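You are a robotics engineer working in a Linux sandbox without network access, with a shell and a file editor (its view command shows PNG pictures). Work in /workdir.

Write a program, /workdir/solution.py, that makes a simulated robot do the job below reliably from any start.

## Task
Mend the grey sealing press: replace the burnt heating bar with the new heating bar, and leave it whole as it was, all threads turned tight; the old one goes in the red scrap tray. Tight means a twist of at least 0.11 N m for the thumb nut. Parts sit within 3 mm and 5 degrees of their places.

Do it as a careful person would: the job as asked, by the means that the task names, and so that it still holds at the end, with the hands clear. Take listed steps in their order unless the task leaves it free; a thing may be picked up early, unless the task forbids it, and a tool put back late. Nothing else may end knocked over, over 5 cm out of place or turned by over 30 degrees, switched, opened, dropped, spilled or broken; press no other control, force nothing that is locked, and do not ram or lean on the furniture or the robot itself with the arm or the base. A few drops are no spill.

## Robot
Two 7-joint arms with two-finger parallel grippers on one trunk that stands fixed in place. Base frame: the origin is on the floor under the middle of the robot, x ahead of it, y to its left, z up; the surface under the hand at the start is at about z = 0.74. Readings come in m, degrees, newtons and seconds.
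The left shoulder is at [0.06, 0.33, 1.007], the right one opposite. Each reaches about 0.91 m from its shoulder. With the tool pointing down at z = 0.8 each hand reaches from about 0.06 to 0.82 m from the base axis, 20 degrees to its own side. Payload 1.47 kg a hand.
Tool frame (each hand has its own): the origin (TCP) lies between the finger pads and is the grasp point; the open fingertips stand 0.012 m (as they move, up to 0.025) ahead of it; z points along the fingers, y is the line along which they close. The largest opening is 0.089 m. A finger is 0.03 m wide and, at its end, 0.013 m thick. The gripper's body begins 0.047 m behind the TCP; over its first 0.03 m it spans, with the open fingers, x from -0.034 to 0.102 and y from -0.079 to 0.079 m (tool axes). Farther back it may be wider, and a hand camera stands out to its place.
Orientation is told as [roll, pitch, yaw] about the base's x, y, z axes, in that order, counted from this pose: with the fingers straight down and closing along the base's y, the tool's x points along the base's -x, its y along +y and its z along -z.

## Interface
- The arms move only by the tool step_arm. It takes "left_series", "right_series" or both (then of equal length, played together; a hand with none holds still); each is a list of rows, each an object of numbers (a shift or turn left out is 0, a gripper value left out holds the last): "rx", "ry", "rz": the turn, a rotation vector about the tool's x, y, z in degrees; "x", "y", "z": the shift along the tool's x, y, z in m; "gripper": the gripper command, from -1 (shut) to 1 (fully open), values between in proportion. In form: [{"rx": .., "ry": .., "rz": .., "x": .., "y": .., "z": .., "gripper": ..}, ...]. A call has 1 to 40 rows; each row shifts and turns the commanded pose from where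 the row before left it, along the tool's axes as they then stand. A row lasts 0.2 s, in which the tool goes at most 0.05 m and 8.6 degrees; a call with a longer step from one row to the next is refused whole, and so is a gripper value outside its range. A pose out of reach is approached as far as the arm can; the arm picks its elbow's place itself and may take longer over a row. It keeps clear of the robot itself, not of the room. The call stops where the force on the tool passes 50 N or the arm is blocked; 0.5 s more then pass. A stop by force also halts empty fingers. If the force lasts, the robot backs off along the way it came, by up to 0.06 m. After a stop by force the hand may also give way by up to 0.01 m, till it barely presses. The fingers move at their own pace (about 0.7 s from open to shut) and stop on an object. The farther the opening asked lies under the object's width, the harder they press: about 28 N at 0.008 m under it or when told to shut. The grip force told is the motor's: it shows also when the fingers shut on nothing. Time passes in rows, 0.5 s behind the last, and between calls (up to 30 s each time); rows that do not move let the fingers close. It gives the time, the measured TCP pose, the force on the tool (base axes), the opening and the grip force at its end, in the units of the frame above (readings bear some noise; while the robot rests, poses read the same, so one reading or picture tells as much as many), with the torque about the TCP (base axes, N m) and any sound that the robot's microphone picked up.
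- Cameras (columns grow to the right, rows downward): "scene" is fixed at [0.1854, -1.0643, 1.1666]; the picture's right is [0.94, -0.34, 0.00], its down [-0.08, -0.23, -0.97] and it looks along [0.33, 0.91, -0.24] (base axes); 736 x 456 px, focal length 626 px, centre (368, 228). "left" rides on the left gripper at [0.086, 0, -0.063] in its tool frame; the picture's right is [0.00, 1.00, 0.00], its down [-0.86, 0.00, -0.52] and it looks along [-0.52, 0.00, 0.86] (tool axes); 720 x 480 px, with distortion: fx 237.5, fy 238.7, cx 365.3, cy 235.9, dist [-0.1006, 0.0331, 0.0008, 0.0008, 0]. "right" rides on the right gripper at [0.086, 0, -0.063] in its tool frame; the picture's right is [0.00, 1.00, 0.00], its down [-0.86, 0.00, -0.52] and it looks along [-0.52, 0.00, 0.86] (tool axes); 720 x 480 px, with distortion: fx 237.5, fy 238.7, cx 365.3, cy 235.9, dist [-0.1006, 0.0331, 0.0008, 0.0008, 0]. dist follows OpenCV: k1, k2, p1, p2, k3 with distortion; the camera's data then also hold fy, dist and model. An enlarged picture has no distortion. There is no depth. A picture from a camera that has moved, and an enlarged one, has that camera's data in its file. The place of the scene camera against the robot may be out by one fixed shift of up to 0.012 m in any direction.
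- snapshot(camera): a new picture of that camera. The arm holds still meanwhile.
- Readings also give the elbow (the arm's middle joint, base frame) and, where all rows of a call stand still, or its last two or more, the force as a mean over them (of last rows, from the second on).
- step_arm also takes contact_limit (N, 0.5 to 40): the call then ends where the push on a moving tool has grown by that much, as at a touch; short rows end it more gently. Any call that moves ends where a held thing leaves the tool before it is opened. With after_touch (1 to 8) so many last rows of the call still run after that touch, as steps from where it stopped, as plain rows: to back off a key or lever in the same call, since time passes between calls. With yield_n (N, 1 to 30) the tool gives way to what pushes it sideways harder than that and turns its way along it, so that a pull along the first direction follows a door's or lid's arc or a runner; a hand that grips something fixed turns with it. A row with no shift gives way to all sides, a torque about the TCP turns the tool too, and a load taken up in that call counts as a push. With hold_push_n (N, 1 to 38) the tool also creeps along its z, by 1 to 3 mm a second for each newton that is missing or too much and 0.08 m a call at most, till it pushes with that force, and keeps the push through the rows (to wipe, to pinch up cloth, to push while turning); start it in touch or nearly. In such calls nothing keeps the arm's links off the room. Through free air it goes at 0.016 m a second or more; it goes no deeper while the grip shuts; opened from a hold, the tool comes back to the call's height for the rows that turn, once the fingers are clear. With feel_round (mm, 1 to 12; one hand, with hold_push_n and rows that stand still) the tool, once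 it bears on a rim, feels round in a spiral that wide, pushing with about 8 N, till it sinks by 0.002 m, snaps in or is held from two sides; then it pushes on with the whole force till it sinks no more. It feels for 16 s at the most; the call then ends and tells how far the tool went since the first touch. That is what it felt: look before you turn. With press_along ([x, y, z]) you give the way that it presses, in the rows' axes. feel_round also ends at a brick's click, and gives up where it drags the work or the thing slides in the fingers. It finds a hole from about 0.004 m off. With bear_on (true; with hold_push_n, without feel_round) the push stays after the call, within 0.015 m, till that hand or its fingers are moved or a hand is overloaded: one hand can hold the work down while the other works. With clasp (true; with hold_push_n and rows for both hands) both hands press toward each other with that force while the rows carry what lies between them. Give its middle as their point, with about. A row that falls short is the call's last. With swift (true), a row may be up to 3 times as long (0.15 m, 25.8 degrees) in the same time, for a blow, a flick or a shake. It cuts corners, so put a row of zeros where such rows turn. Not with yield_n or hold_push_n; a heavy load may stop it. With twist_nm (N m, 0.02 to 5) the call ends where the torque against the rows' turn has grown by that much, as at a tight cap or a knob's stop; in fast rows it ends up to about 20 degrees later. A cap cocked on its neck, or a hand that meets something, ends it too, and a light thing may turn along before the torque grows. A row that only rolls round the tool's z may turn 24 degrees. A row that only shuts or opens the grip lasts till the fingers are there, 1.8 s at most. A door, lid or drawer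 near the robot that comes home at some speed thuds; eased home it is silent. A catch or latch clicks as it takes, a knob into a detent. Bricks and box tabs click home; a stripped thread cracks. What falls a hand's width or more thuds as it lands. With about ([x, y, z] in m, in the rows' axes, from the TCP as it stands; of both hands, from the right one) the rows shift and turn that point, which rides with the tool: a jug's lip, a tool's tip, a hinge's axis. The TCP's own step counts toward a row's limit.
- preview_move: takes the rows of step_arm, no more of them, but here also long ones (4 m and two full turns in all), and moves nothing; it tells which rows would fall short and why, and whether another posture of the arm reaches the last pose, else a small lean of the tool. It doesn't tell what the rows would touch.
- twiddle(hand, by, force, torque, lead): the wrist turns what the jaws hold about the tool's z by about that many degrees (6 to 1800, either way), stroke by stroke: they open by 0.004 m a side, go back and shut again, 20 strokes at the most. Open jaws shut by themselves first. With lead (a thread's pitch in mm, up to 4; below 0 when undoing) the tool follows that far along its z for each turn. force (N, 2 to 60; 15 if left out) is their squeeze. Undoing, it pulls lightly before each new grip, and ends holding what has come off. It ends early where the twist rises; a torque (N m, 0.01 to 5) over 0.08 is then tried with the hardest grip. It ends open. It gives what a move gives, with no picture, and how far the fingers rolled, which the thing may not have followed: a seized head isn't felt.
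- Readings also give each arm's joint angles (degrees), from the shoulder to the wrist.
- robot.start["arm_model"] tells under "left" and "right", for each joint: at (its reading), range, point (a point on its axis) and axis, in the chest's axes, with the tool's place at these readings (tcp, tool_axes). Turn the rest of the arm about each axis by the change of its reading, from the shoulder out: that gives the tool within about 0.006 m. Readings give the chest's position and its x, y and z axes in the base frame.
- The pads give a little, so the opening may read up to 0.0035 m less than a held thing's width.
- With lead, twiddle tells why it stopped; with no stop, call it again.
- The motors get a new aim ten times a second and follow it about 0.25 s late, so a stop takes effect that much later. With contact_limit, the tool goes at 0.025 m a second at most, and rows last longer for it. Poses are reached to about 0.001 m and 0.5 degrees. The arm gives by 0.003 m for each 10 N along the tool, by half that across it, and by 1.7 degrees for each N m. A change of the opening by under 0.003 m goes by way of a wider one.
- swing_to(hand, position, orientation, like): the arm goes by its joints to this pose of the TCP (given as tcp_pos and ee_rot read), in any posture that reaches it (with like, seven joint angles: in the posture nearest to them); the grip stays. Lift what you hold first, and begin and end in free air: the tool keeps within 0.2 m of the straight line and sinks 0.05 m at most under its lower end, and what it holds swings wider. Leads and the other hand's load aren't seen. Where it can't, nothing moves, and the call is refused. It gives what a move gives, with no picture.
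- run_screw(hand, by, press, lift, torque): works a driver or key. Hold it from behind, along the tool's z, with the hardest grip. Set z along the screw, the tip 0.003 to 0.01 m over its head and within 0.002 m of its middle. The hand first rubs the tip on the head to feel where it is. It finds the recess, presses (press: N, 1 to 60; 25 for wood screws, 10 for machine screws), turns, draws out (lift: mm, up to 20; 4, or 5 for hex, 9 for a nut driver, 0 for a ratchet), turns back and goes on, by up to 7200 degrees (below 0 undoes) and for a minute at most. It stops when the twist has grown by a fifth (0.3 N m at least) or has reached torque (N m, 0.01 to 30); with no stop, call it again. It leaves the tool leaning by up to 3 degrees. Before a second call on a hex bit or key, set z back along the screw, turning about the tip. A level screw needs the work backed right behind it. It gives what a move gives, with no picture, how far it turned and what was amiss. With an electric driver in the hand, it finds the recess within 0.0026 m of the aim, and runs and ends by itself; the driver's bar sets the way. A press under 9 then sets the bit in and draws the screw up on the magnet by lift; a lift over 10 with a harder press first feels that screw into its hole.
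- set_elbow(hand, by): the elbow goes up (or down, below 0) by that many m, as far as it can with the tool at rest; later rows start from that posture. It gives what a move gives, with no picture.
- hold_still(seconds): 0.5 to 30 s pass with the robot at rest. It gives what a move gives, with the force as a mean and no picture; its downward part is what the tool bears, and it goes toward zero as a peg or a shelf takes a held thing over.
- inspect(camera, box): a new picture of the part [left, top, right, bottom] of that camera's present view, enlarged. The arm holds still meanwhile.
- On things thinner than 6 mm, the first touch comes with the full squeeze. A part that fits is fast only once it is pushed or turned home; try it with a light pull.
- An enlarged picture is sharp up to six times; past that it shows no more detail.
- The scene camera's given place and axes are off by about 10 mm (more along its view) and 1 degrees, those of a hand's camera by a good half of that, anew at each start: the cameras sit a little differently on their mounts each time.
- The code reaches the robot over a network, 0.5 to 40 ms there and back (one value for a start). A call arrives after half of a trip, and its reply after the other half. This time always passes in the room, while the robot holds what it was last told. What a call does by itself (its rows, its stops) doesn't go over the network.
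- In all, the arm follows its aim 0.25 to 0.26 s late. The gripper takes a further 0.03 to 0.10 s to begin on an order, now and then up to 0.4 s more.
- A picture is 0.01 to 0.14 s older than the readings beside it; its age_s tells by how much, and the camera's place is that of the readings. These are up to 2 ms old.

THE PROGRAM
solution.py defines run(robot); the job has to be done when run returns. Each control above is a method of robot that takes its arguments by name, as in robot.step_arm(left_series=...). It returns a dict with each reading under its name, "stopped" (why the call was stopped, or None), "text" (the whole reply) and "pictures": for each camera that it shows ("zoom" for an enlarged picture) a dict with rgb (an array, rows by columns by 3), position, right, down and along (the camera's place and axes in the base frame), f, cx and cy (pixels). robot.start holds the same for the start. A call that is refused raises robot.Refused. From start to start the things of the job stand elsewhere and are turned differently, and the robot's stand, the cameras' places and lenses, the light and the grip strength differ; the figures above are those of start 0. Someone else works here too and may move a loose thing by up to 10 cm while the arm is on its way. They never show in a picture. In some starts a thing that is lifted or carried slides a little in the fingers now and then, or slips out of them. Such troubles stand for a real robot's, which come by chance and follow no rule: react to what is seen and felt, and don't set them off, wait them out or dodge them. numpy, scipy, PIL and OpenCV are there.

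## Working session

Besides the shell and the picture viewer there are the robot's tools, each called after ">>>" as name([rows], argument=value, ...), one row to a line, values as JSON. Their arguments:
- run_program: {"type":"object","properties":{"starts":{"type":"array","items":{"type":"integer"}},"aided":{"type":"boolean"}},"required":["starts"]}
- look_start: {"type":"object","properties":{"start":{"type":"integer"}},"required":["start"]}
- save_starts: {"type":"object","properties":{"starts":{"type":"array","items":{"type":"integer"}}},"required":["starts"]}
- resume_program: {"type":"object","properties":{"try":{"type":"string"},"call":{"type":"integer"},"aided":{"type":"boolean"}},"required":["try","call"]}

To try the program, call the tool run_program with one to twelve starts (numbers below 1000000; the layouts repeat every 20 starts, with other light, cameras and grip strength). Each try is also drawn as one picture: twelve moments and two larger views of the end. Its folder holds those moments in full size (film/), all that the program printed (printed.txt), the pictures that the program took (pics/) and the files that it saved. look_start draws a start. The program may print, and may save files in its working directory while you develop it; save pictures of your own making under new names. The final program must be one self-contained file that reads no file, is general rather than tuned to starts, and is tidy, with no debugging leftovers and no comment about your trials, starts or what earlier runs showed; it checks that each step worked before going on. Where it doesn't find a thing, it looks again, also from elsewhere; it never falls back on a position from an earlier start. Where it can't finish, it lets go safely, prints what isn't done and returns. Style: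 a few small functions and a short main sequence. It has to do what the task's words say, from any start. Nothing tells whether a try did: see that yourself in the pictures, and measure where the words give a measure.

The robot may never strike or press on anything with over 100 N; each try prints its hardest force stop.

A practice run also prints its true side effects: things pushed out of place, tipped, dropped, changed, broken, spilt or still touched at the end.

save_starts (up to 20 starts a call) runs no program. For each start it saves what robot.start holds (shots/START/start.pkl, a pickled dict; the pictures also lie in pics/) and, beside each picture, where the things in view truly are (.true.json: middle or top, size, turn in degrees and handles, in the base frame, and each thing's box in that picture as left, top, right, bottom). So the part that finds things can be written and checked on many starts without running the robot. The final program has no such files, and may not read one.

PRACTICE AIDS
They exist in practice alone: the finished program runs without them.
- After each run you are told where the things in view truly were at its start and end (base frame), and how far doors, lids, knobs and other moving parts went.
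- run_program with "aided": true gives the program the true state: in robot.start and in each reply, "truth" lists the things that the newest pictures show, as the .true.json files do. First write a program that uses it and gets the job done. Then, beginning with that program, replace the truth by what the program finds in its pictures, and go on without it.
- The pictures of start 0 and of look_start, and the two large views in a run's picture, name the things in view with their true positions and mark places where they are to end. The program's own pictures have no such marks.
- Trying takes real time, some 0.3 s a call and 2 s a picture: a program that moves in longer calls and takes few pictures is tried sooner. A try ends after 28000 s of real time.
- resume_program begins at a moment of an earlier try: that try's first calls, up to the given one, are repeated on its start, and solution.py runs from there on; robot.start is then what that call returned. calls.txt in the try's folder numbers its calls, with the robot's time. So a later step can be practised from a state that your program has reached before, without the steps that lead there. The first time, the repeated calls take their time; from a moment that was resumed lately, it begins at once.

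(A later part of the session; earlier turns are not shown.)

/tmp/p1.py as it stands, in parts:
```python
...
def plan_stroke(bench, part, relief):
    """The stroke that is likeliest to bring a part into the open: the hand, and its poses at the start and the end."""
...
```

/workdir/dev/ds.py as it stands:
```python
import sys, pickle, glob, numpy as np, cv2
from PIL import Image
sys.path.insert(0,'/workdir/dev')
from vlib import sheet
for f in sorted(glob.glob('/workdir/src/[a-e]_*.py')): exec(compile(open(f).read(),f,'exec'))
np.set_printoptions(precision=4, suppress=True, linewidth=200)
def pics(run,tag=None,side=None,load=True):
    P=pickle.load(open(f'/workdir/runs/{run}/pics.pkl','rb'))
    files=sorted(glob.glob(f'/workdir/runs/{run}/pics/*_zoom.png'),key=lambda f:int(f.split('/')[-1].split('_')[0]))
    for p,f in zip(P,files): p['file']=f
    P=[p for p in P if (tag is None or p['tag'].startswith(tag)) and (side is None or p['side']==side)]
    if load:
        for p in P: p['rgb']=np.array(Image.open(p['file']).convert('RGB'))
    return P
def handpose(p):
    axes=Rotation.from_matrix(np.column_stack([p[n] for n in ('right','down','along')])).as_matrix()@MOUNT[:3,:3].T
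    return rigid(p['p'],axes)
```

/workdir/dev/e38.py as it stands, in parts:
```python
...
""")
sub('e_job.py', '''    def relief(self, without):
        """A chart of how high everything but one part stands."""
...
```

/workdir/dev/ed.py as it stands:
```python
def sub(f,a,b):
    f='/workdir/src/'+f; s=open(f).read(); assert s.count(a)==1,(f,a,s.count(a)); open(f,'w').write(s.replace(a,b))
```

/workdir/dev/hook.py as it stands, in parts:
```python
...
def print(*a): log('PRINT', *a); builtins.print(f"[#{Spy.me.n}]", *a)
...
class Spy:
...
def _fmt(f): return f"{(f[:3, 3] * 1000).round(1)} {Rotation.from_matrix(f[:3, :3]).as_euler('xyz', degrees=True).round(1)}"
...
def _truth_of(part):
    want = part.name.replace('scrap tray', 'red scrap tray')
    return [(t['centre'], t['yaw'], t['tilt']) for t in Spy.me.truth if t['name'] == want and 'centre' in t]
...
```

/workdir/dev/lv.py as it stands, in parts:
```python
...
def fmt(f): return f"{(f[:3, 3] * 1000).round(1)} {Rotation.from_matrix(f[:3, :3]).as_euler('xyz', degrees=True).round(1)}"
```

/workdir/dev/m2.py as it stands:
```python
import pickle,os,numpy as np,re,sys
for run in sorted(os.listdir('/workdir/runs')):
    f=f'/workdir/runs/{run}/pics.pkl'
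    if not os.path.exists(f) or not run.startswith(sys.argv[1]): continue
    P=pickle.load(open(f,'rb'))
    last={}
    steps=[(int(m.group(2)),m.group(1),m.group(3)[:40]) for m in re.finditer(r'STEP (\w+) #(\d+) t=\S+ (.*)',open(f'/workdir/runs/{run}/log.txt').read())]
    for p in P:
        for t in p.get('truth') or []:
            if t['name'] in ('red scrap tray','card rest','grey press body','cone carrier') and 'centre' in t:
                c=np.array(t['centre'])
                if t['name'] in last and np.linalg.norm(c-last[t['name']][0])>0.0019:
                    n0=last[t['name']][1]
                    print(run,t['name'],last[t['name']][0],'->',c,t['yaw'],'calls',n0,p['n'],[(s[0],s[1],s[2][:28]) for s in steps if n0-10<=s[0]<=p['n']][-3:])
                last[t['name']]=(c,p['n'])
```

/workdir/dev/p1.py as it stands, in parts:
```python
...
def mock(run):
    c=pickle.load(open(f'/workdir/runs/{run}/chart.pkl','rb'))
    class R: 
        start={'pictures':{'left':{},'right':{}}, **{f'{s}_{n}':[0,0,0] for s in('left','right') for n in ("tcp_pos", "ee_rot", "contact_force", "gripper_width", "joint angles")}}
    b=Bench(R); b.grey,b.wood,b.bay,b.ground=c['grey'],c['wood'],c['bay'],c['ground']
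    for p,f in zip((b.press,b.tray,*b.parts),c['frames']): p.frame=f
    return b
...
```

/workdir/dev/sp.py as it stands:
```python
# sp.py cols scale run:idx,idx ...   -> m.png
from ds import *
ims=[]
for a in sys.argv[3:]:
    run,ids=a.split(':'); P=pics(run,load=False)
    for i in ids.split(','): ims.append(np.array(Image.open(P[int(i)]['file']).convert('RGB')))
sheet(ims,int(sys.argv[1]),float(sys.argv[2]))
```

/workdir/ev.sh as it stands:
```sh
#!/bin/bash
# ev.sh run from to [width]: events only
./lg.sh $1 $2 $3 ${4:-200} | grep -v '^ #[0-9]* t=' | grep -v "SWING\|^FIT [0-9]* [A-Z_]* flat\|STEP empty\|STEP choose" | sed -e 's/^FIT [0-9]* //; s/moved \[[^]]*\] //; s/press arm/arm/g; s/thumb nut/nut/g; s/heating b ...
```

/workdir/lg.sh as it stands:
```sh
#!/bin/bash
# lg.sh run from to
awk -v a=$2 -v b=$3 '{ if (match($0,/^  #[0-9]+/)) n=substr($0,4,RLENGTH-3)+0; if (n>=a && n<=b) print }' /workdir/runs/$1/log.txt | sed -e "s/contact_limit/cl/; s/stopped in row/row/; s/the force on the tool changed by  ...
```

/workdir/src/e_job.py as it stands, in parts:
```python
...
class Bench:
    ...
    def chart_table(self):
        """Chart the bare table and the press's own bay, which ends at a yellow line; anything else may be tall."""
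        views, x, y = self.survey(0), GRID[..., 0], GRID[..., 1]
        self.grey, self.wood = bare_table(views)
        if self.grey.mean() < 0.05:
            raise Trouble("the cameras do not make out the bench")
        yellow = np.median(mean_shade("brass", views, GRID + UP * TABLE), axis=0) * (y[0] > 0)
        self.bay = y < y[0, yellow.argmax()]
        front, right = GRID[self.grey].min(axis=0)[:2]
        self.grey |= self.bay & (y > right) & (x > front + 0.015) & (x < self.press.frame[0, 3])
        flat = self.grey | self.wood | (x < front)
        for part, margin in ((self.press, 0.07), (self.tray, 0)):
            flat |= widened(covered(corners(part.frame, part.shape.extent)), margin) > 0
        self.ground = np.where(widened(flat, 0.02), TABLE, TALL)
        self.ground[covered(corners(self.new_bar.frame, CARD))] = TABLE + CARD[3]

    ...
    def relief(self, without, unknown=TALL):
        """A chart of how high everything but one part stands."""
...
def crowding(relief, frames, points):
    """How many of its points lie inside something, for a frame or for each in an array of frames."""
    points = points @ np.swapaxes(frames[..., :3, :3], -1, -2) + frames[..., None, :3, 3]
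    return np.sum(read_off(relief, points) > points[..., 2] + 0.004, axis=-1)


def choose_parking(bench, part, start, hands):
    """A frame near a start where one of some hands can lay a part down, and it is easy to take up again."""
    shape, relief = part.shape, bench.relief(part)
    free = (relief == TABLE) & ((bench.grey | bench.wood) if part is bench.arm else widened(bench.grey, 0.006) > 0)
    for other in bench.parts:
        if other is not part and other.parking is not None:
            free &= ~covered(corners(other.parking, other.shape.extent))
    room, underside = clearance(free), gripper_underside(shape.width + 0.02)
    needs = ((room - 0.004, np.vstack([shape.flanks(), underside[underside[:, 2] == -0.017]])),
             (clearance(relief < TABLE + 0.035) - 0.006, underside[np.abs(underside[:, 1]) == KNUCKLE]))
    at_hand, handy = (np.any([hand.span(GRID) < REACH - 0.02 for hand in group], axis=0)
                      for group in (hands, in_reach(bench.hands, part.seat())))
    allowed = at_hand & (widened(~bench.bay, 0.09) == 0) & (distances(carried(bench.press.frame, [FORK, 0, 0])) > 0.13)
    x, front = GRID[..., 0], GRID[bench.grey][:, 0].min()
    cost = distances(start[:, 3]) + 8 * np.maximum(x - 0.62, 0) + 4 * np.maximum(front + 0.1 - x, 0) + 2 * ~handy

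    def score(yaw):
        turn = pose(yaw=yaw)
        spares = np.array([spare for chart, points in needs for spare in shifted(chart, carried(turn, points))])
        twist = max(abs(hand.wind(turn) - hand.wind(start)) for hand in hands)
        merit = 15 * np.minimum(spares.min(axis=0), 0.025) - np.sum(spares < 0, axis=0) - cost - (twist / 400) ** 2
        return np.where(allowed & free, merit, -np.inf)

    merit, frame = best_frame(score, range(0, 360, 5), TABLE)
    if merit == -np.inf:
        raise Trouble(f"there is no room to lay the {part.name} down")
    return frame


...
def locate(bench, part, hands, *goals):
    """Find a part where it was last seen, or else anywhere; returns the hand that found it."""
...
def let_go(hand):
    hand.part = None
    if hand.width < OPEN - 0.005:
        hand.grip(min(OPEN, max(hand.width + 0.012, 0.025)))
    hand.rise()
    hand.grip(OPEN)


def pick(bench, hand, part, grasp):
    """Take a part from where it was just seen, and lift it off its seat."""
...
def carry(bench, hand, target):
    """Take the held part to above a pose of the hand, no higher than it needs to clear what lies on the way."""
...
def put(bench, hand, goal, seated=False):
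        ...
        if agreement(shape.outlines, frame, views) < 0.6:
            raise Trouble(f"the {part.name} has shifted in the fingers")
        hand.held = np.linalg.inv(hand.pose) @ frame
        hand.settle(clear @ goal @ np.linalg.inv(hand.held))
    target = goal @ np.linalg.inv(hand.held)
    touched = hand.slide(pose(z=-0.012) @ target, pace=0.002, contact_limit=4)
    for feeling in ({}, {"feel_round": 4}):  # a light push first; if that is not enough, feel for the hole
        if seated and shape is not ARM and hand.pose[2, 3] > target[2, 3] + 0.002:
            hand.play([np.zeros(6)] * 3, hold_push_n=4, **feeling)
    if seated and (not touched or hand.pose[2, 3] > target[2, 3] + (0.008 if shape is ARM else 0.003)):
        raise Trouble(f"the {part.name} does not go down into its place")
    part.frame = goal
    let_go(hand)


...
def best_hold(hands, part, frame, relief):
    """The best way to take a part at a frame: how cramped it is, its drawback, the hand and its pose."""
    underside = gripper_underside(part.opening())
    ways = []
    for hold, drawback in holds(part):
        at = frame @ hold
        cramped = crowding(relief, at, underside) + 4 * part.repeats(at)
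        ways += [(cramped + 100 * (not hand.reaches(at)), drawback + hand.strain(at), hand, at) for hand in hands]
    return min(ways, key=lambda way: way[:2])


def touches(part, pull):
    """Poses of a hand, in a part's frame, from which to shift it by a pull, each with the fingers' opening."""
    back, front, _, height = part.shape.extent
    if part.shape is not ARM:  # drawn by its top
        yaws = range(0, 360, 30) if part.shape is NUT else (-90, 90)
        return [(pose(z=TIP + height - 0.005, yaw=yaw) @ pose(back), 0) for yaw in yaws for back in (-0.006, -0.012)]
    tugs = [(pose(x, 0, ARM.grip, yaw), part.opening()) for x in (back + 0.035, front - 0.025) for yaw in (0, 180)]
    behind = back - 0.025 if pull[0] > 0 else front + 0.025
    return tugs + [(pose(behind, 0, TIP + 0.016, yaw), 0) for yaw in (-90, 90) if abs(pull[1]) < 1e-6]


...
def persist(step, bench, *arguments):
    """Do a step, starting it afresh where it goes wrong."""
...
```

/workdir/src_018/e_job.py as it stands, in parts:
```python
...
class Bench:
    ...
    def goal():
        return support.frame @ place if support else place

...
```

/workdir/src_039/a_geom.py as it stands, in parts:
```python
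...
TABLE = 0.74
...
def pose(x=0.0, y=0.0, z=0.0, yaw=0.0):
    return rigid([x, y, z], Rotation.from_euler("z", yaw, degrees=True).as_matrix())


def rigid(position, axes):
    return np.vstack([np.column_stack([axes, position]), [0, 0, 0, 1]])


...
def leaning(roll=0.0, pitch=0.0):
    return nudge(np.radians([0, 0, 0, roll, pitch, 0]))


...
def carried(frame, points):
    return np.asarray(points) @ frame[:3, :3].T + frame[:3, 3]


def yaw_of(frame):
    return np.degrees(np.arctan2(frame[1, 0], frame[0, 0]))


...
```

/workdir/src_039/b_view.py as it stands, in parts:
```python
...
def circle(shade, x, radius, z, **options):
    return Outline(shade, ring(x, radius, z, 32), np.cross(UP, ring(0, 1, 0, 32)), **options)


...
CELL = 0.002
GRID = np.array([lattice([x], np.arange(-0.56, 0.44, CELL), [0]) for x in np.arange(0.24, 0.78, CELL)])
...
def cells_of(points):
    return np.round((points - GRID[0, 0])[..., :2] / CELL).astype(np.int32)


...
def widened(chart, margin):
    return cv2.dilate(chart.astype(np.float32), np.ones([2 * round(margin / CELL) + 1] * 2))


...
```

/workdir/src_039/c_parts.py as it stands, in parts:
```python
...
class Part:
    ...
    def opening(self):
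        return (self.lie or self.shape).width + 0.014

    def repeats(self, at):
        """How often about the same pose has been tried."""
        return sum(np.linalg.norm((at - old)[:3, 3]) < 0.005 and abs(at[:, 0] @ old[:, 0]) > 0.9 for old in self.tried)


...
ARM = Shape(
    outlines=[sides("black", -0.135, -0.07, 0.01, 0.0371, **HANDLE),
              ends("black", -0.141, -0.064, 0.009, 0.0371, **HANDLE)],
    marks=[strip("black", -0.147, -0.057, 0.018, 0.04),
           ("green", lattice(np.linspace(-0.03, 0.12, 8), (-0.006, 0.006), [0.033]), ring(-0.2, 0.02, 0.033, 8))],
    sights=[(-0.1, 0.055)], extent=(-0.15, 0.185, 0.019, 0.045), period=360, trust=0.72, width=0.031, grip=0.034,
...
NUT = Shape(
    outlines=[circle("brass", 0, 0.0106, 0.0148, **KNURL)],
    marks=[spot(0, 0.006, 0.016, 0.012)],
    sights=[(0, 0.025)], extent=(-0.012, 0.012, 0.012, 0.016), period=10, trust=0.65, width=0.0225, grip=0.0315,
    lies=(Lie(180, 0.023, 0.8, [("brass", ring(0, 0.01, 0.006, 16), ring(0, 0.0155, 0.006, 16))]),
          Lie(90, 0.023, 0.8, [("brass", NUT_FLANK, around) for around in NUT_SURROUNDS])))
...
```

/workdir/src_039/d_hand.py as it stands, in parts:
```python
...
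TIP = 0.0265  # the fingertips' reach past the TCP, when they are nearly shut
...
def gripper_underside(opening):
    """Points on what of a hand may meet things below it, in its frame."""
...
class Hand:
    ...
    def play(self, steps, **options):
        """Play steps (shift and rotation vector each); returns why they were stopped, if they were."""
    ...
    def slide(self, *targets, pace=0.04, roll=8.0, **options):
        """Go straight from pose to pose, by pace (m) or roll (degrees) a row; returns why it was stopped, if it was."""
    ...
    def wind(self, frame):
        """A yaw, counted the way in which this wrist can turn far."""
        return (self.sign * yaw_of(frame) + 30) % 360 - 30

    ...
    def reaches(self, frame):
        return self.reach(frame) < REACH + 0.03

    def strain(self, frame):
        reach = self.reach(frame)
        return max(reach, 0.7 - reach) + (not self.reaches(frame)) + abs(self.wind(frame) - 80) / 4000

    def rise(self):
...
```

```bash
cd /workdir/dev; python sp.py 3 0.6 040_start432:32,38,39,40,41,42; cd ..; ./ev.sh 040_start432 297 640 200 | grep "STEP pick\|PEER\|rake"; ./lg.sh 040_start432 296 307 200
```

```text
PEER [577.3 261.9 740.] [61.3] 90 [([0.576, 0.259, 0.748], -68.0, 180), ([0.473, -0.1, 0.748], -40.0, 0)]
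STEP pick #322 t=459.1 ['left', 'nut lie 90 [577.3 261.9 740.] [61.3]', '[582.5 244.2 766.3] [0. -20. 106.3]']
PEER [575.8 260.1 740.] [122.4] 90 [([0.576, 0.259, 0.748], -68.0, 180), ([0.473, -0.1, 0.748], -40.0, 0)]
STEP rake #344 t=483.5 ['nut lie 90 [575.8 260.1 740.] [122.4]']
PEER [575.8 260. 740.] [120.] 90 [([0.576, 0.259, 0.748], -68.0, 180), ([0.473, -0.1, 0.748], -40.0, 0)]
STEP pick #369 t=515.8 ['left', 'nut lie 90 [575.8 260. 740.] [120.]', '[575.8 245.1 769.2] [-0. -10. 90.]']
PEER [576.7 258.7 740.] [123.] 90 [([0.576, 0.259, 0.748], -68.0, 180), ([0.473, -0.1, 0.748], -40.0, 0)]
STEP rake #391 t=539.6 ['nut lie 90 [576.7 258.7 740.] [123.]']
PEER [577. 261.3 740.] [60.4] 90 [([0.576, 0.259, 0.748], -68.0, 180), ([0.473, -0.1, 0.748], -40.0, 0)]
STEP pick #416 t=570.5 ['left', 'nut lie 90 [577. 261.3 740.] [60.4]', '[581.8 243.6 766.3] [0. -20. 105.4]']
PEER [577. 261.6 740.] [60.2] 90 [([0.576, 0.259, 0.748], -68.0, 180), ([0.473, -0.1, 0.748], -40.0, 0)]
STEP rake #438 t=595.0 ['nut lie 90 [577. 261.6 740.] [60.2]']
PEER [577.4 261.9 740.] [59.8] 90 [([0.576, 0.259, 0.748], -68.0, 180), ([0.473, -0.1, 0.748], -40.0, 0)]
STEP pick #463 t=626.2 ['left', 'nut lie 90 [577.4 261.9 740.] [59.8]', '[580.9 248.7 768.] [0. -20. 104.8]']
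PEER [575.7 260.7 740.] [111.9] 90 [([0.576, 0.259, 0.748], -68.0, 180), ([0.473, -0.1, 0.748], -40.0, 0)]
STEP rake #485 t=654.0 ['nut lie 90 [575.7 260.7 740.] [111.9]']
PEER [518.1 204.9 740.] [111.9] None [([0.576, 0.259, 0.748], -68.0, 180), ([0.473, -0.1, 0.748], -40.0, 0)]
PEER [576. 259.8 740.] [122.] 90 [([0.576, 0.259, 0.748], -68.0, 180), ([0.473, -0.1, 0.748], -40.0, 0)]
STEP pick #519 t=702.1 ['left', 'nut lie 90 [576. 259.8 740.] [122.]', '[576.5 244.9 769.2] [0. -10. 92.]']
PEER [577.2 261.3 740.] [58.9] 90 [([0.576, 0.259, 0.748], -68.0, 180), ([0.473, -0.1, 0.748], -40.0, 0)]
STEP rake #541 t=726.7 ['nut lie 90 [577.2 261.3 740.] [58.9]']
PEER [575.9 259.8 740.] [67.7] 90 [([0.576, 0.259, 0.748], -68.0, 180), ([0.473, -0.1, 0.748], -40.0, 0)]
STEP pick #566 t=761.6 ['left', 'nut lie 90 [575.9 259.8 740.] [67.7]', '[577. 251.9 770.1] [-0. -20. 97.7]']
PEER [575.7 260.1 740.] [119.9] 90 [([0.576, 0.259, 0.748], -68.0, 180), ([0.473, -0.1, 0.748], -40.0, 0)]
STEP rake #588 t=787.4 ['nut lie 90 [575.7 260.1 740.] [119.9]']
PEER [505.6 220.2 740.] [119.9] None [([0.576, 0.259, 0.748], -68.0, 180), ([0.473, -0.1, 0.748], -40.0, 0)]
PEER [575.7 260.4 740.] [123.5] 90 [([0.576, 0.259, 0.748], -68.0, 180), ([0.473, -0.1, 0.748], -40.0, 0)]
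STEP pick #622 t=833.8 ['left', 'nut lie 90 [575.7 260.4 740.] [123.5]', '[576.2 252.4 770.1] [0. -20. 93.5]']
 #298 t=431.9 l 2 p=[0.5768 0.2472 0.9014] r=[0. -0.1 89.8] F=[0.5 0. 0.7] Tz=0.01 w=0.0889 q=[11.5 13.9 -2.5] 
 #299 t=433.2 l 1 g p=[0.5763 0.2472 0.9004] r=[0.1 0. 89.8] F=[-0.6 -0.3 -0.3] Tz=-0.01 w=0.0 q=[11.4 13.9 -2.5] 
 #300 t=437.3 l 9 {'cl': 6} p=[0.5763 0.249 0.8124] r=[0.1 0. 89.8] F=[0.2 0.1 0.9] Tz=0.03 w=0.0 q=[10.7 22. -1.9] 
 #301 t=440.3 l 21 {'cl': 3} p=[0.577 0.2496 0.7924] r=[-0.1 0. 89.8] F=[0.3 0.2 -0.3] Tz=-0.03 w=0.0 q=[10.4 24.3 -1.7] STOP row 12 (left hand): force
 #302 t=441.0 l 1 p=[0.5774 0.2495 0.7921] r=[-0.3 0.1 89.8] F=[-1.6 -0.2 3.4] Tz=-0.07 w=0.0 q=[10.4 24.2 -1.7] 
 #303 t=441.7 l 1 g p=[0.5775 0.2495 0.7921] r=[-0.4 0.1 89.8] F=[-1.6 -0.2 2.7] Tz=-0.02 w=0.0 q=[10.4 24.2 -1.7] 
 #304 t=443.0 l 21 {'cl': 10} p=[0.5729 0.247 0.7918] r=[-0.5 0.2 90.] F=[-3. -1.6 3.] Tz=-0.06 w=0.0 q=[10.6 23.6 -1.5] STOP row 4 (left hand): force
 #305 t=443.7 l 1 g p=[0.5729 0.2471 0.7918] r=[-0.4 0.2 89.8] F=[-3.5 -0.7 4.4] Tz=-0.03 w=0.0 q=[10.6 23.6 -1.5] 
 #306 t=445.5 l 6 p=[0.5746 0.247 0.8986] r=[0.2 0. 90.] F=[0.1 -0.3 0.] Tz=0.0 w=0.0 q=[10.2 13.9 -1.2] 
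 #307 t=447.0 l 1 g p=[0.5749 0.247 0.8989] r=[0.2 0.1 90.] F=[0.6 0.1 1.] Tz=0.01 w=0.0887 q=[10.2 13.9 -1.2] 
STEP peer #307 t=447.0 ['left', 'thumb nut lie 90 [572.9 259. 740.] [0. 0. 59.8]', '[572.9 259. 740.] [0. 0. 59.8]']
```

View /workdir/m.png

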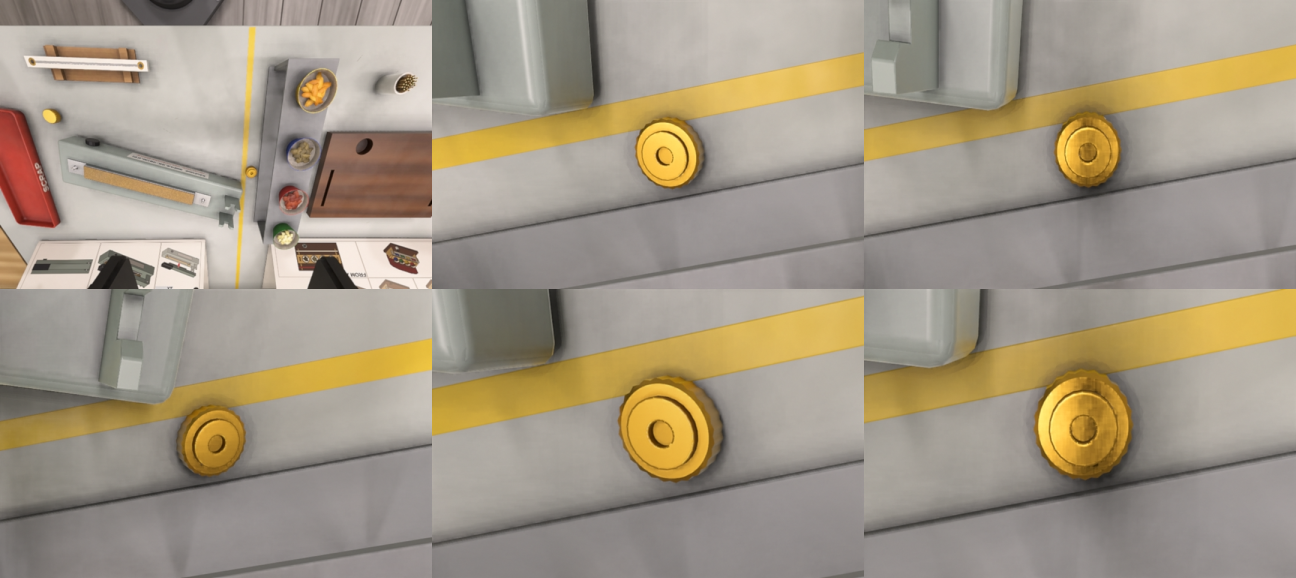

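```bash
cd /workdir/dev; cat p1.py; cat x8.py; cat x11.py; cat lv.py | head -40
```

```text
from lv import *
import time
def mock(run):
    c=pickle.load(open(f'/workdir/runs/{run}/chart.pkl','rb'))
    class R: 
        start={'pictures':{'left':{},'right':{}}, **{f'{s}_{n}':[0,0,0] for s in('left','right') for n in ("tcp_pos", "ee_rot", "contact_force", "gripper_width", "joint angles")}}
    b=Bench(R); b.grey,b.wood,b.bay,b.ground=c['grey'],c['wood'],c['bay'],c['ground']
    for p,f in zip((b.press,b.tray,*b.parts),c['frames']): p.frame=f
    return b
if __name__=='__main__':
    b=mock('031_start228'); b.tray.frame=pose(0.446,-0.009,TABLE,-106); b.new_bar.frame=b.press.frame; b.old_bar.frame=b.tray.frame
    a=b.arm; a.frame=pose(0.5514,-0.0088,0.7498,99.1)@leaning(pitch=-2.3); a.lie=ARM.lies[1]
    for k in range(3):
        t=time.time(); h,o,s,e=plan_stroke(b,a,widened(b.relief(a),CELL)); print(h.side,o,fmt(s),fmt(e),time.time()-t); a.tried+=(s,a.frame)

DROP = {'thumb nut': 1.0}
CAP = 900
def mend(bench):
    persist(look_round, bench); persist(move, bench, bench.arm); persist(look_again, bench)
    nut = bench.nuts[int(Spy.me.rng.random() < 0.35)]; parking = nut.parking
    for k in range(2):
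        _seen.clear(); nut.parking = parking
        persist(move, bench, nut); print('parked', _truth_of(nut))
        nut.parking, bench.press.shape = None, COVER
        persist(move, bench, nut); print('seated', _truth_of(nut))

DROP = {}
CAP = 450
def dump(bench, part):
    rng = Spy.me.rng
    spot = pose(z=0.775 - BODY) @ bench.press.frame @ pose(rng.uniform(-0.06, 0.06), 0.041 + rng.uniform(0.03, 0.052))
    hand = locate(bench, part, bench.hands, spot)
    pick(bench, hand, part, best_hold([hand], part, part.frame, widened(bench.relief(part), CELL))[3])
    at = min((spot @ t @ np.linalg.inv(hand.held) for t in part.shape.turns()), key=hand.strain)
    carry(bench, hand, at); hand.go(at, pace=0.01, contact_limit=6)
    part.frame = hand.pose @ hand.held; let_go(hand); print('dumped', part.name, _fmt(spot))
def mend(bench):
    persist(look_round, bench); persist(move, bench, bench.arm); persist(look_again, bench)
    part = bench.new_bar
    if False:
        for p in (*bench.nuts, bench.cover): persist(move, bench, p)
        part = bench.cover
    else:
        plan_parking(bench, [part])
    for k in range(3):
        persist(dump, bench, part)
        persist(move, bench, part); print('parked', _truth_of(part))
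from ds import *
_cache={}
def views_of(run,ids):
    if run not in _cache:
        P=pics(run,load=False); F=pickle.load(open(f'/workdir/runs/{run}/fits.pkl','rb')); cal={}
        for f in F:
            if f['name']!='FINGERS':
                for i,cam,tint,hid in f['views']: cal[P[i]['side']]=(np.linalg.inv(handpose(P[i]))@cam,tint)
        for f in F:
            if f['name']=='FINGERS':
                i,cam,tint,hid=f['views'][0]; cal[P[i]['side']]=(np.linalg.inv(f['frame'])@MOUNT,tint)
        _cache[run]=P,cal
    P,cal=_cache[run]; out=[]
    for i in ids:
        p=dict(P[i]); p['rgb']=np.array(Image.open(p['file']).convert('RGB')); mount,tint=cal[p['side']]
        h=Hand.__new__(Hand); h.pose=handpose(p); h.mount,h.tint,h.width=mount,tint,p['w']; h.picture=lambda box:p
        v=h.view(None); v.p=p; out.append(v)
    return out
def truth(v,name): return [t for t in v.p['truth'] or [] if t['name']==name and 'centre' in t]
def fmt(f): return f"{(f[:3, 3] * 1000).round(1)} {Rotation.from_matrix(f[:3, :3]).as_euler('xyz', degrees=True).round(1)}"
```

```bash
cd /workdir/dev; head -12 ds.py; cat > p4.py <<'E'
from p1 import *
import sys
b=mock('040_start432'); n=b.nuts[1]
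b.arm.frame=pose(0.584,-0.414,TABLE,180); b.nuts[0].frame=pose(0.472,-0.102,TABLE)
n.frame=pose(0.576,0.2595,TABLE,60); n.lie=NUT.lies[1]
rel=widened(b.relief(n),CELL)
im=np.clip((rel-TABLE)/0.1*255,0,255).astype(np.uint8); im=cv2.cvtColor(im,cv2.COLOR_GRAY2BGR); im[...,1]=np.maximum(im[...,1],b.grey*60)
c=cells_of(n.frame[:3,3]); cv2.circle(im,(int(c[1]),int(c[0])),6,(0,200,255),1)
cv2.imwrite('/workdir/m.png',cv2.resize(im[::-1,::-1],None,fx=2.5,fy=2.5,interpolation=cv2.INTER_NEAREST))
print(best_hold(b.hands,n,n.frame,rel)[:2])
for k in range(3):
    t=time.time(); h,o,s,e=plan_stroke(b,n,rel); print(h.side,o,fmt(s),fmt(e),crowding(rel,s,gripper_underside(0)),time.time()-t); n.tried+=(s,)
E
python p4.py
```

```text
import sys, pickle, glob, numpy as np, cv2
from PIL import Image
sys.path.insert(0,'/workdir/dev')
from vlib import sheet
for f in sorted(glob.glob('/workdir/src/[a-e]_*.py')): exec(compile(open(f).read(),f,'exec'))
np.set_printoptions(precision=4, suppress=True, linewidth=200)
def pics(run,tag=None,side=None,load=True):
    P=pickle.load(open(f'/workdir/runs/{run}/pics.pkl','rb'))
    files=sorted(glob.glob(f'/workdir/runs/{run}/pics/*_zoom.png'),key=lambda f:int(f.split('/')[-1].split('_')[0]))
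    for p,f in zip(P,files): p['file']=f
    P=[p for p in P if (tag is None or p['tag'].startswith(tag)) and (side is None or p['side']==side)]
    if load:
(np.int64(12), np.float64(1.721937120804511))
left 0 [576.  247.5 777.5] [ 0.  0. 90.] [512.5 198.8 777.5] [ 0.  0. 90.] 9 4.215986490249634
left 0 [576.  247.5 777.5] [ 0.  0. 90.] [512.5 198.8 777.5] [ 0.  0. 90.] 9 4.44736647605896
left 0 [576.  247.5 777.5] [ 0.  0. 90.] [512.5 198.8 777.5] [ 0.  0. 90.] 9 3.9010090827941895
```

View /workdir/m.png

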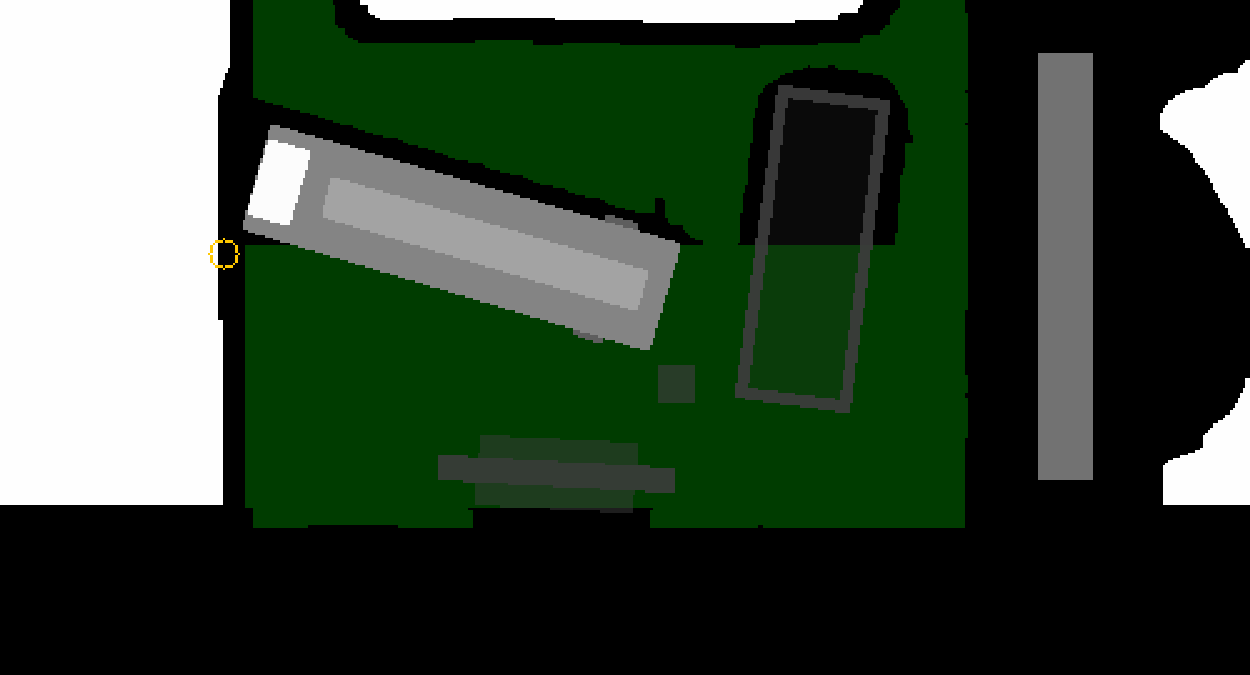

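```bash
cd /workdir/dev; python - <<'E'
from ed import sub
sub('e_job.py', """    if part.shape is not ARM:  # drawn by its top
        yaws = range(0, 360, 30) if part.shape is NUT else (-90, 90)
        return [(pose(z=TIP + height - 0.005, yaw=yaw) @ pose(back), 0) for yaw in yaws for back in (-0.006, -0.012)]
""", """    if part.shape is not ARM:  # drawn by its top; into a corner, the hand leans
        yaws, rolls = (range(0, 360, 15), (0, -25, 25)) if part.shape is NUT else ((-90, 90), [0])
        return [(pose(z=height - 0.005, yaw=yaw) @ leaning(roll, -pitch) @ pose(back + pitch / 1500, 0, TIP), 0)
                for yaw, roll, pitch, back in itertools.product(yaws, rolls, (0, 12), (-0.006, -0.012))]
""")
E
cat > p4.py <<'E'
from p1 import *
import sys
b=mock('040_start432'); n=b.nuts[1]
b.arm.frame=pose(0.584,-0.414,TABLE,180); b.nuts[0].frame=pose(0.472,-0.102,TABLE)
n.frame=pose(0.576,0.2595,TABLE,60); n.lie=NUT.lies[1]
for wall in (0,0.275):
    b.ground[(GRID[...,1]<wall)&(GRID[...,1]>0.2)]=TABLE
    rel=widened(b.relief(n),CELL); u=gripper_underside(0)
    r=sorted(((crowding(rel,n.frame@t,u),crowding(widened(rel,0.008),n.frame@t,u),fmt(n.frame@t)) for t,_ in touches(n,np.array([1,0,0]))))
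    print(wall); [print('  ',x) for x in r[:8]]
E
python p4.py
```

```text
0
   (np.int64(4), np.int64(28), '[568.3 245.  775. ] [-25.   0. 105.]')
   (np.int64(7), np.int64(30), '[564.8 247.5 775. ] [-25.   0.  90.]')
   (np.int64(8), np.int64(29), '[567.8 247.7 773.7] [-25.4 -11.6 107.6]')
   (np.int64(9), np.int64(36), '[576.  247.5 777.5] [ 0.  0. 90.]')
   (np.int64(11), np.int64(26), '[572.3 243.5 775. ] [-25.   0. 120.]')
   (np.int64(11), np.int64(27), '[569.3 248.7 775. ] [-25.   0. 120.]')
   (np.int64(11), np.int64(28), '[571.2 246.  773.7] [-25.4 -11.6 122.6]')
   (np.int64(11), np.int64(33), '[574.8 245.2 773.7] [-25.4 -11.6 137.6]')
0.275
   (np.int64(1), np.int64(15), '[567.8 247.7 773.7] [-25.4 -11.6 107.6]')
   (np.int64(1), np.int64(15), '[568.3 245.  775. ] [-25.   0. 105.]')
   (np.int64(1), np.int64(19), '[565.1 250.3 773.7] [-25.4 -11.6  92.6]')
   (np.int64(2), np.int64(12), '[564.8 247.5 775. ] [-25.   0.  90.]')
   (np.int64(2), np.int64(17), '[571.2 246.  773.7] [-25.4 -11.6 122.6]')
   (np.int64(2), np.int64(19), '[566.7 250.8 775. ] [-25.   0. 105.]')
   (np.int64(3), np.int64(18), '[576.  247.5 777.5] [ 0.  0. 90.]')
   (np.int64(3), np.int64(21), '[586.9 250.3 773.7] [ 25.4 -11.6  87.4]')
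```

```bash
cd /workdir/dev; python - <<'E'
from ed import sub
sub('e_job.py', """        yaws, rolls = (range(0, 360, 15), (0, -25, 25)) if part.shape is NUT else ((-90, 90), [0])
        return [(pose(z=height - 0.005, yaw=yaw) @ leaning(roll, -pitch) @ pose(back + pitch / 1500, 0, TIP), 0)
                for yaw, roll, pitch, back in itertools.product(yaws, rolls, (0, 12), (-0.006, -0.012))]
""", """        yaws, rolls = (range(0, 360, 15), (0, -25, 25)) if part.shape is NUT else ((-90, 90), [0])
        return [(pose(z=height - 0.005, yaw=yaw) @ leaning(roll) @ pose(offset, 0, TIP), 0)
                for roll, yaw, offset in itertools.product(rolls, yaws, (-0.006, -0.012))]
""")
sub('e_job.py', """def touches(part, pull):
    \"\"\"Poses of a hand, in a part's frame, from which to shift it by a pull, each with the fingers' opening.\"\"\"
""", """def touches(part):
    \"\"\"Poses of a hand, in a part's frame, from which to shift it, each with the fingers' opening.\"\"\"
""") if False else None
sub('e_job.py', "self.bay = y < y[0, yellow.argmax()]\n", "self.bay = y < y[0, yellow.argmax()] + 0.01\n")
sub('e_job.py', "(widened(~bench.bay, 0.09) == 0)", "(widened(~bench.bay, 0.1) == 0)")
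E
sed -n '/^def touches/,/^def present/p' ../src/e_job.py; python - <<'E'
import cProfile,pstats
from p1 import *
b=mock('040_start432'); n=b.nuts[1]
b.arm.frame=pose(0.584,-0.414,TABLE,180); b.nuts[0].frame=pose(0.472,-0.102,TABLE)
n.frame=pose(0.576,0.2595,TABLE,60); n.lie=NUT.lies[1]
b.ground[(GRID[...,1]<0.273)&(GRID[...,1]>0.2)]=TABLE
rel=widened(b.relief(n),CELL)
pr=cProfile.Profile(); pr.enable(); h,o,s,e=plan_stroke(b,n,rel); pr.disable(); print(h.side,fmt(s),fmt(e))
pstats.Stats(pr).sort_stats('cumtime').print_stats(10)
E
```

```text
def touches(part, pull):
    """Poses of a hand, in a part's frame, from which to shift it by a pull, each with the fingers' opening."""
    back, front, _, height = part.shape.extent
    if part.shape is not ARM:  # drawn by its top; into a corner, the hand leans
        yaws, rolls = (range(0, 360, 15), (0, -25, 25)) if part.shape is NUT else ((-90, 90), [0])
        return [(pose(z=height - 0.005, yaw=yaw) @ leaning(roll) @ pose(offset, 0, TIP), 0)
                for roll, yaw, offset in itertools.product(rolls, yaws, (-0.006, -0.012))]
    tugs = [(pose(x, 0, ARM.grip, yaw), part.opening()) for x in (back + 0.035, front - 0.025) for yaw in (0, 180)]
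    behind = back - 0.025 if pull[0] > 0 else front + 0.025
    return tugs + [(pose(behind, 0, TIP + 0.016, yaw), 0) for yaw in (-90, 90) if abs(pull[1]) < 1e-6]


def plan_stroke(bench, part, relief):
    """The stroke that is likeliest to bring a part into the open: the hand, its opening, its first and last pose."""
    frame, spine = levelled(part.frame), part.shape.spine()
    wider, off_table = widened(relief, part.shape.extent[2] - 0.004), clearance(bench.grey | bench.wood) < 0.02
    grasps, fingers = np.array([hold for hold, _ in holds(part)]), gripper_underside(part.opening())
    plans = []
    for pull in np.vstack([ring(0, length, 0, 16) for length in (0.015, 0.03, 0.05, 0.08, 0.12, 0.17)]):
        path = np.array([frame, *stages(frame, frame @ pose(*pull), 0.004, 1)])
        crossings = crowding(relief, path @ np.linalg.inv(frame) @ part.frame, spine)
        trouble = (0.03 * crowding(wider, path, spine).sum() + 2 * np.maximum(crossings - crossings[0], 0).sum()
                   + sum(min(crowding(chart, path[-1] @ grasps, fingers).min(), 8) for chart in (relief, wider))
                   + 20 * abs(np.linalg.norm(pull) - 0.03) + 100 * read_off(off_table, path[-1, :3, 3]))
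        for touch, opening in touches(part, pull):
            way, underside = path @ touch, gripper_underside(opening)
            blocked = 4 * crowding(relief, way, underside).max() + 0.2 * crowding(wider, way, underside).max()
            plans += [(trouble + blocked + 4 * part.repeats(way[0]) + 10 * max(map(hand.strain, way[[0, -1]])),
                       hand, opening, way[0], way[-1]) for hand in bench.hands]
    return min(plans, key=lambda plan: plan[0])[1:]


def rake(bench, part, relief):
    """Shift a part out of a tight corner."""
    hand, opening, start, end = plan_stroke(bench, part, relief)
    part.tried, part.raked = (*part.tried, start), ((part.frame, part.lie),)
    bench.make_way(hand)
    hand.travel(start)
    hand.grip(opening)
    hand.go(pose(z=0.035) @ start, pace=0.01, contact_limit=6)
    if hand.slide(start if part.shape is ARM else pose(z=-0.006) @ start, pace=0.002, contact_limit=3):
        hand.go(pose(z=0.002 if part.shape is ARM else -0.002) @ hand.aim)
    hand.grip(0)
    hand.slide(pose(*end[:2, 3], hand.aim[2, 3], yaw_of(end)), pace=0.004, contact_limit=10)
    part.frame = pose(*(hand.pose - start)[:2, 3]) @ part.frame
    hand.aim = hand.pose
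    hand.grip(opening)
    hand.rise()
    hand.grip(OPEN)


def present(giver):
left [568.3 245.  775. ] [-25.   0. 105.] [504.8 196.3 775. ] [-25.   0. 105.]
         5133855 function calls (5078559 primitive calls) in 21.640 seconds

   Ordered by: cumulative time
   List reduced from 150 to 10 due to restriction <10>

   ncalls  tottime  percall  cumtime  percall filename:lineno(function)
        1    0.918    0.918   21.640   21.640 /workdir/src/e_job.py:471(plan_stroke)
    28032    2.938    0.000    9.538    0.000 /workdir/src/e_job.py:86(crowding)
    28128    1.500    0.000    5.891    0.000 /workdir/src/b_view.py:187(read_off)
83040/27744    0.265    0.000    4.856    0.000 {built-in method builtins.max}
    55296    0.213    0.000    4.620    0.000 /workdir/src/d_hand.py:137(strain)
   110592    0.388    0.000    3.881    0.000 /workdir/src/d_hand.py:127(reach)
    13825    0.518    0.000    3.075    0.000 /workdir/src/d_hand.py:26(gripper_underside)
   110592    1.169    0.000    2.689    0.000 /workdir/src/d_hand.py:122(span)
       96    0.179    0.002    2.520    0.026 /workdir/src/e_job.py:459(touches)
    28128    1.881    0.000    2.436    0.000 /workdir/src/b_view.py:183(cells_of)
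```

```bash
cd /workdir/dev; python - <<'E'
from ed import sub
sub('e_job.py', """            blocked = 4 * crowding(relief, way, underside).max() + 0.2 * crowding(wider, way, underside).max()
            plans += [(trouble + blocked + 4 * part.repeats(way[0]) + 10 * max(map(hand.strain, way[[0, -1]])),
                       hand, opening, way[0], way[-1]) for hand in bench.hands]
""", """            blocked = 4 * crowding(relief, way, underside).max() + 0.2 * crowding(wider, way, underside).max()
            cost = trouble + blocked + 4 * part.repeats(way[0]) + 20 * (1 - touch[2, 2])
            plans += [(cost + 10 * max(map(hand.strain, way[[0, -1]])), hand, opening, way[0], way[-1])
                      for hand in bench.hands]
""")
sub('e_job.py', "hand.slide(pose(*end[:2, 3], hand.aim[2, 3], yaw_of(end)), pace=0.004, contact_limit=10)", "hand.slide(rigid([*end[:2, 3], hand.aim[2, 3]], end[:3, :3]), pace=0.004, contact_limit=10)")
sub('e_job.py', """        ways += [(cramped + 100 * (not hand.reaches(at)), drawback + hand.strain(at), hand, at) for hand in hands]
""", """        for hand in hands:
            effort = drawback + hand.strain(at) + 0.9 * hand.twist(part.goal() @ hold)
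            ways.append((cramped + 100 * (not hand.reaches(at)), effort, hand, at))
""")
sub('d_hand.py', """    def strain(self, frame):
        reach = self.reach(frame)
        return max(reach, 0.7 - reach) + (not self.reaches(frame)) + abs(self.wind(frame) - 80) / 4000
""", """    def twist(self, frame):
        return abs(self.wind(frame) - 80) / 4000

    def strain(self, frame):
        reach = self.reach(frame)
        return max(reach, 0.7 - reach) + (not self.reaches(frame)) + self.twist(frame)
""")
E
cat > x12.py <<'E'

DROP = {}
CAP = 900
def dump(bench, part):
    rng = Spy.me.rng
    line = GRID[bench.bay][:, 1].max()
    corner = carried(bench.press.frame, [0.187, 0.041, 0])
    if rng.random() < 0.6: spot = pose(corner[0] - rng.uniform(0.012, 0.035), min(line + 0.008, corner[1] + rng.uniform(-0.02, 0.025)), 0.81)
    else: spot = pose(rng.uniform(0.44, corner[0] - 0.03), line + rng.uniform(-0.01, 0.01), 0.79)
    hand = locate(bench, part, bench.hands, spot)
    pick(bench, hand, part, best_hold([hand], part, part.frame, widened(bench.relief(part), CELL))[3])
    at = spot @ pose(z=NUT.grip, yaw=100)
    carry(bench, hand, at); hand.slide(at, pace=0.01, contact_limit=5)
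    part.frame = hand.pose @ hand.held; let_go(hand); print('dumped', part.name, _fmt(spot))
def mend(bench):
    persist(look_round, bench); persist(move, bench, bench.arm); persist(look_again, bench)
    part = bench.nuts[1]
    for k in range(4):
        persist(dump, bench, part)
        persist(move, bench, part); print('parked', _truth_of(part))
E
cd ..; ./xmk.sh dev/x12.py; for r in runs/040*; do echo $r push $(grep -c "{'hold_push_n': 4}" $r/log.txt) feel $(grep -c feel_round $r/log.txt); done;  grep -h -B2 feel_round runs/040*/log.txt | sed -e "s/contact_limit/cl/; s/stopped in row/row/; s/the force on the tool changed by as much as was asked.*/force/; s/  */ /g; s/\[ /[/g; s/ \]/]/g; s/r=\[[^]]*\]//; s/q=\[[^]]*\]//" | cut -c1-220; python dev/m2.py 040
```

```text
1534 solution.py
runs/040_start420 push 1 feel 0
runs/040_start423 push 0 feel 0
runs/040_start425 push 1 feel 0
runs/040_start426 push 0 feel 0
runs/040_start428 push 1 feel 0
runs/040_start430 push 2 feel 2
runs/040_start431 push 1 feel 0
runs/040_start432 push 0 feel 0
runs/040_start434 push 1 feel 1
runs/040_start435 push 0 feel 0
runs/040_start438 push 0 feel 0
runs/040_start439 push 0 feel 0
 #390 t=538.8 l 17 {'cl': 4} p=[0.5446 -0.031 0.8242]  F=[0.6 0. -0.8] Tz=0.02 w=0.0141  STOP row 10 (left hand): force
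 #391 t=539.9 l 3 {'hold_push_n': 4} p=[0.545 -0.0301 0.821]  F=[1.8 -0.6 -0.5] Tz=0.13 w=0.0141  
 #392 t=557.2 l 3 {'hold_push_n': 4, 'feel_round': 4} p=[0.5421 -0.03 0.8185]  F=[-3.3 3.4 7.3] Tz=0.37 w=0.0141  ['the left tool went since the first touch: [-0.0028, 0.0007, -0.0002]']
--
 #445 t=615.0 r 17 {'cl': 4} p=[0.5422 -0.0277 0.8295]  F=[-0.2 -0.3 -1.7] Tz=0.0 w=0.0248  STOP row 8 (right hand): force
 #446 t=616.1 r 3 {'hold_push_n': 4} p=[0.5418 -0.0274 0.8248]  F=[0.2 0.4 -0.9] Tz=-0.03 w=0.0248  
 #447 t=633.8 r 3 {'hold_push_n': 4, 'feel_round': 4} p=[0.5408 -0.0296 0.8183]  F=[-1. -0.6 4.4] Tz=-0.09 w=0.0252  ['the right tool went since the first touch: [-0.0011, -0.002, -0.001]']
--
 #621 t=879.4 l 16 {'cl': 4} p=[0.5715 -0.0197 0.8353]  F=[0.3 -0.2 -1.9] Tz=-0.01 w=0.0226  STOP row 10 (left hand): force
 #622 t=880.5 l 3 {'hold_push_n': 4} p=[0.5714 -0.0199 0.8351]  F=[-3.2 1.1 4.5] Tz=-0.02 w=0.0226  
 #623 t=886.5 l 3 {'hold_push_n': 4, 'feel_round': 4} p=[0.5704 -0.0193 0.8316]  F=[1. -0.3 0.6] Tz=-0.02 w=0.0226  STOP row 3 (left hand): it sank and bears again, or is held from two sides; the comm ['the left tool wen
040_start430 grey press body [ 0.541 -0.009  0.789] -> [ 0.538 -0.009  0.789] -90.0 calls 383 399 [(378, 'put', "['left', '[545.3 -29.8 792. ")]
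040_start432 grey press body [0.586 0.072 0.789] -> [0.589 0.071 0.789] -108.0 calls 416 426 [(416, 'pick', "['left', 'thumb nut lie 90 ["), (423, 'move', "['thumb nut lie 90 [577.  26"), (423, 'peer', "['left', 'thumb nut lie 90 [")]
```

```bash
cd /workdir/dev; python - <<'E'
from ed import sub
sub('e_job.py', "hand.play([np.zeros(6)] * 3, hold_push_n=4, **feeling)", "hand.play([np.zeros(6)] * 8, hold_push_n=4, **feeling)")
E
cd ..; ./xmk.sh dev/x12.py
```

```text
1534 solution.py
```

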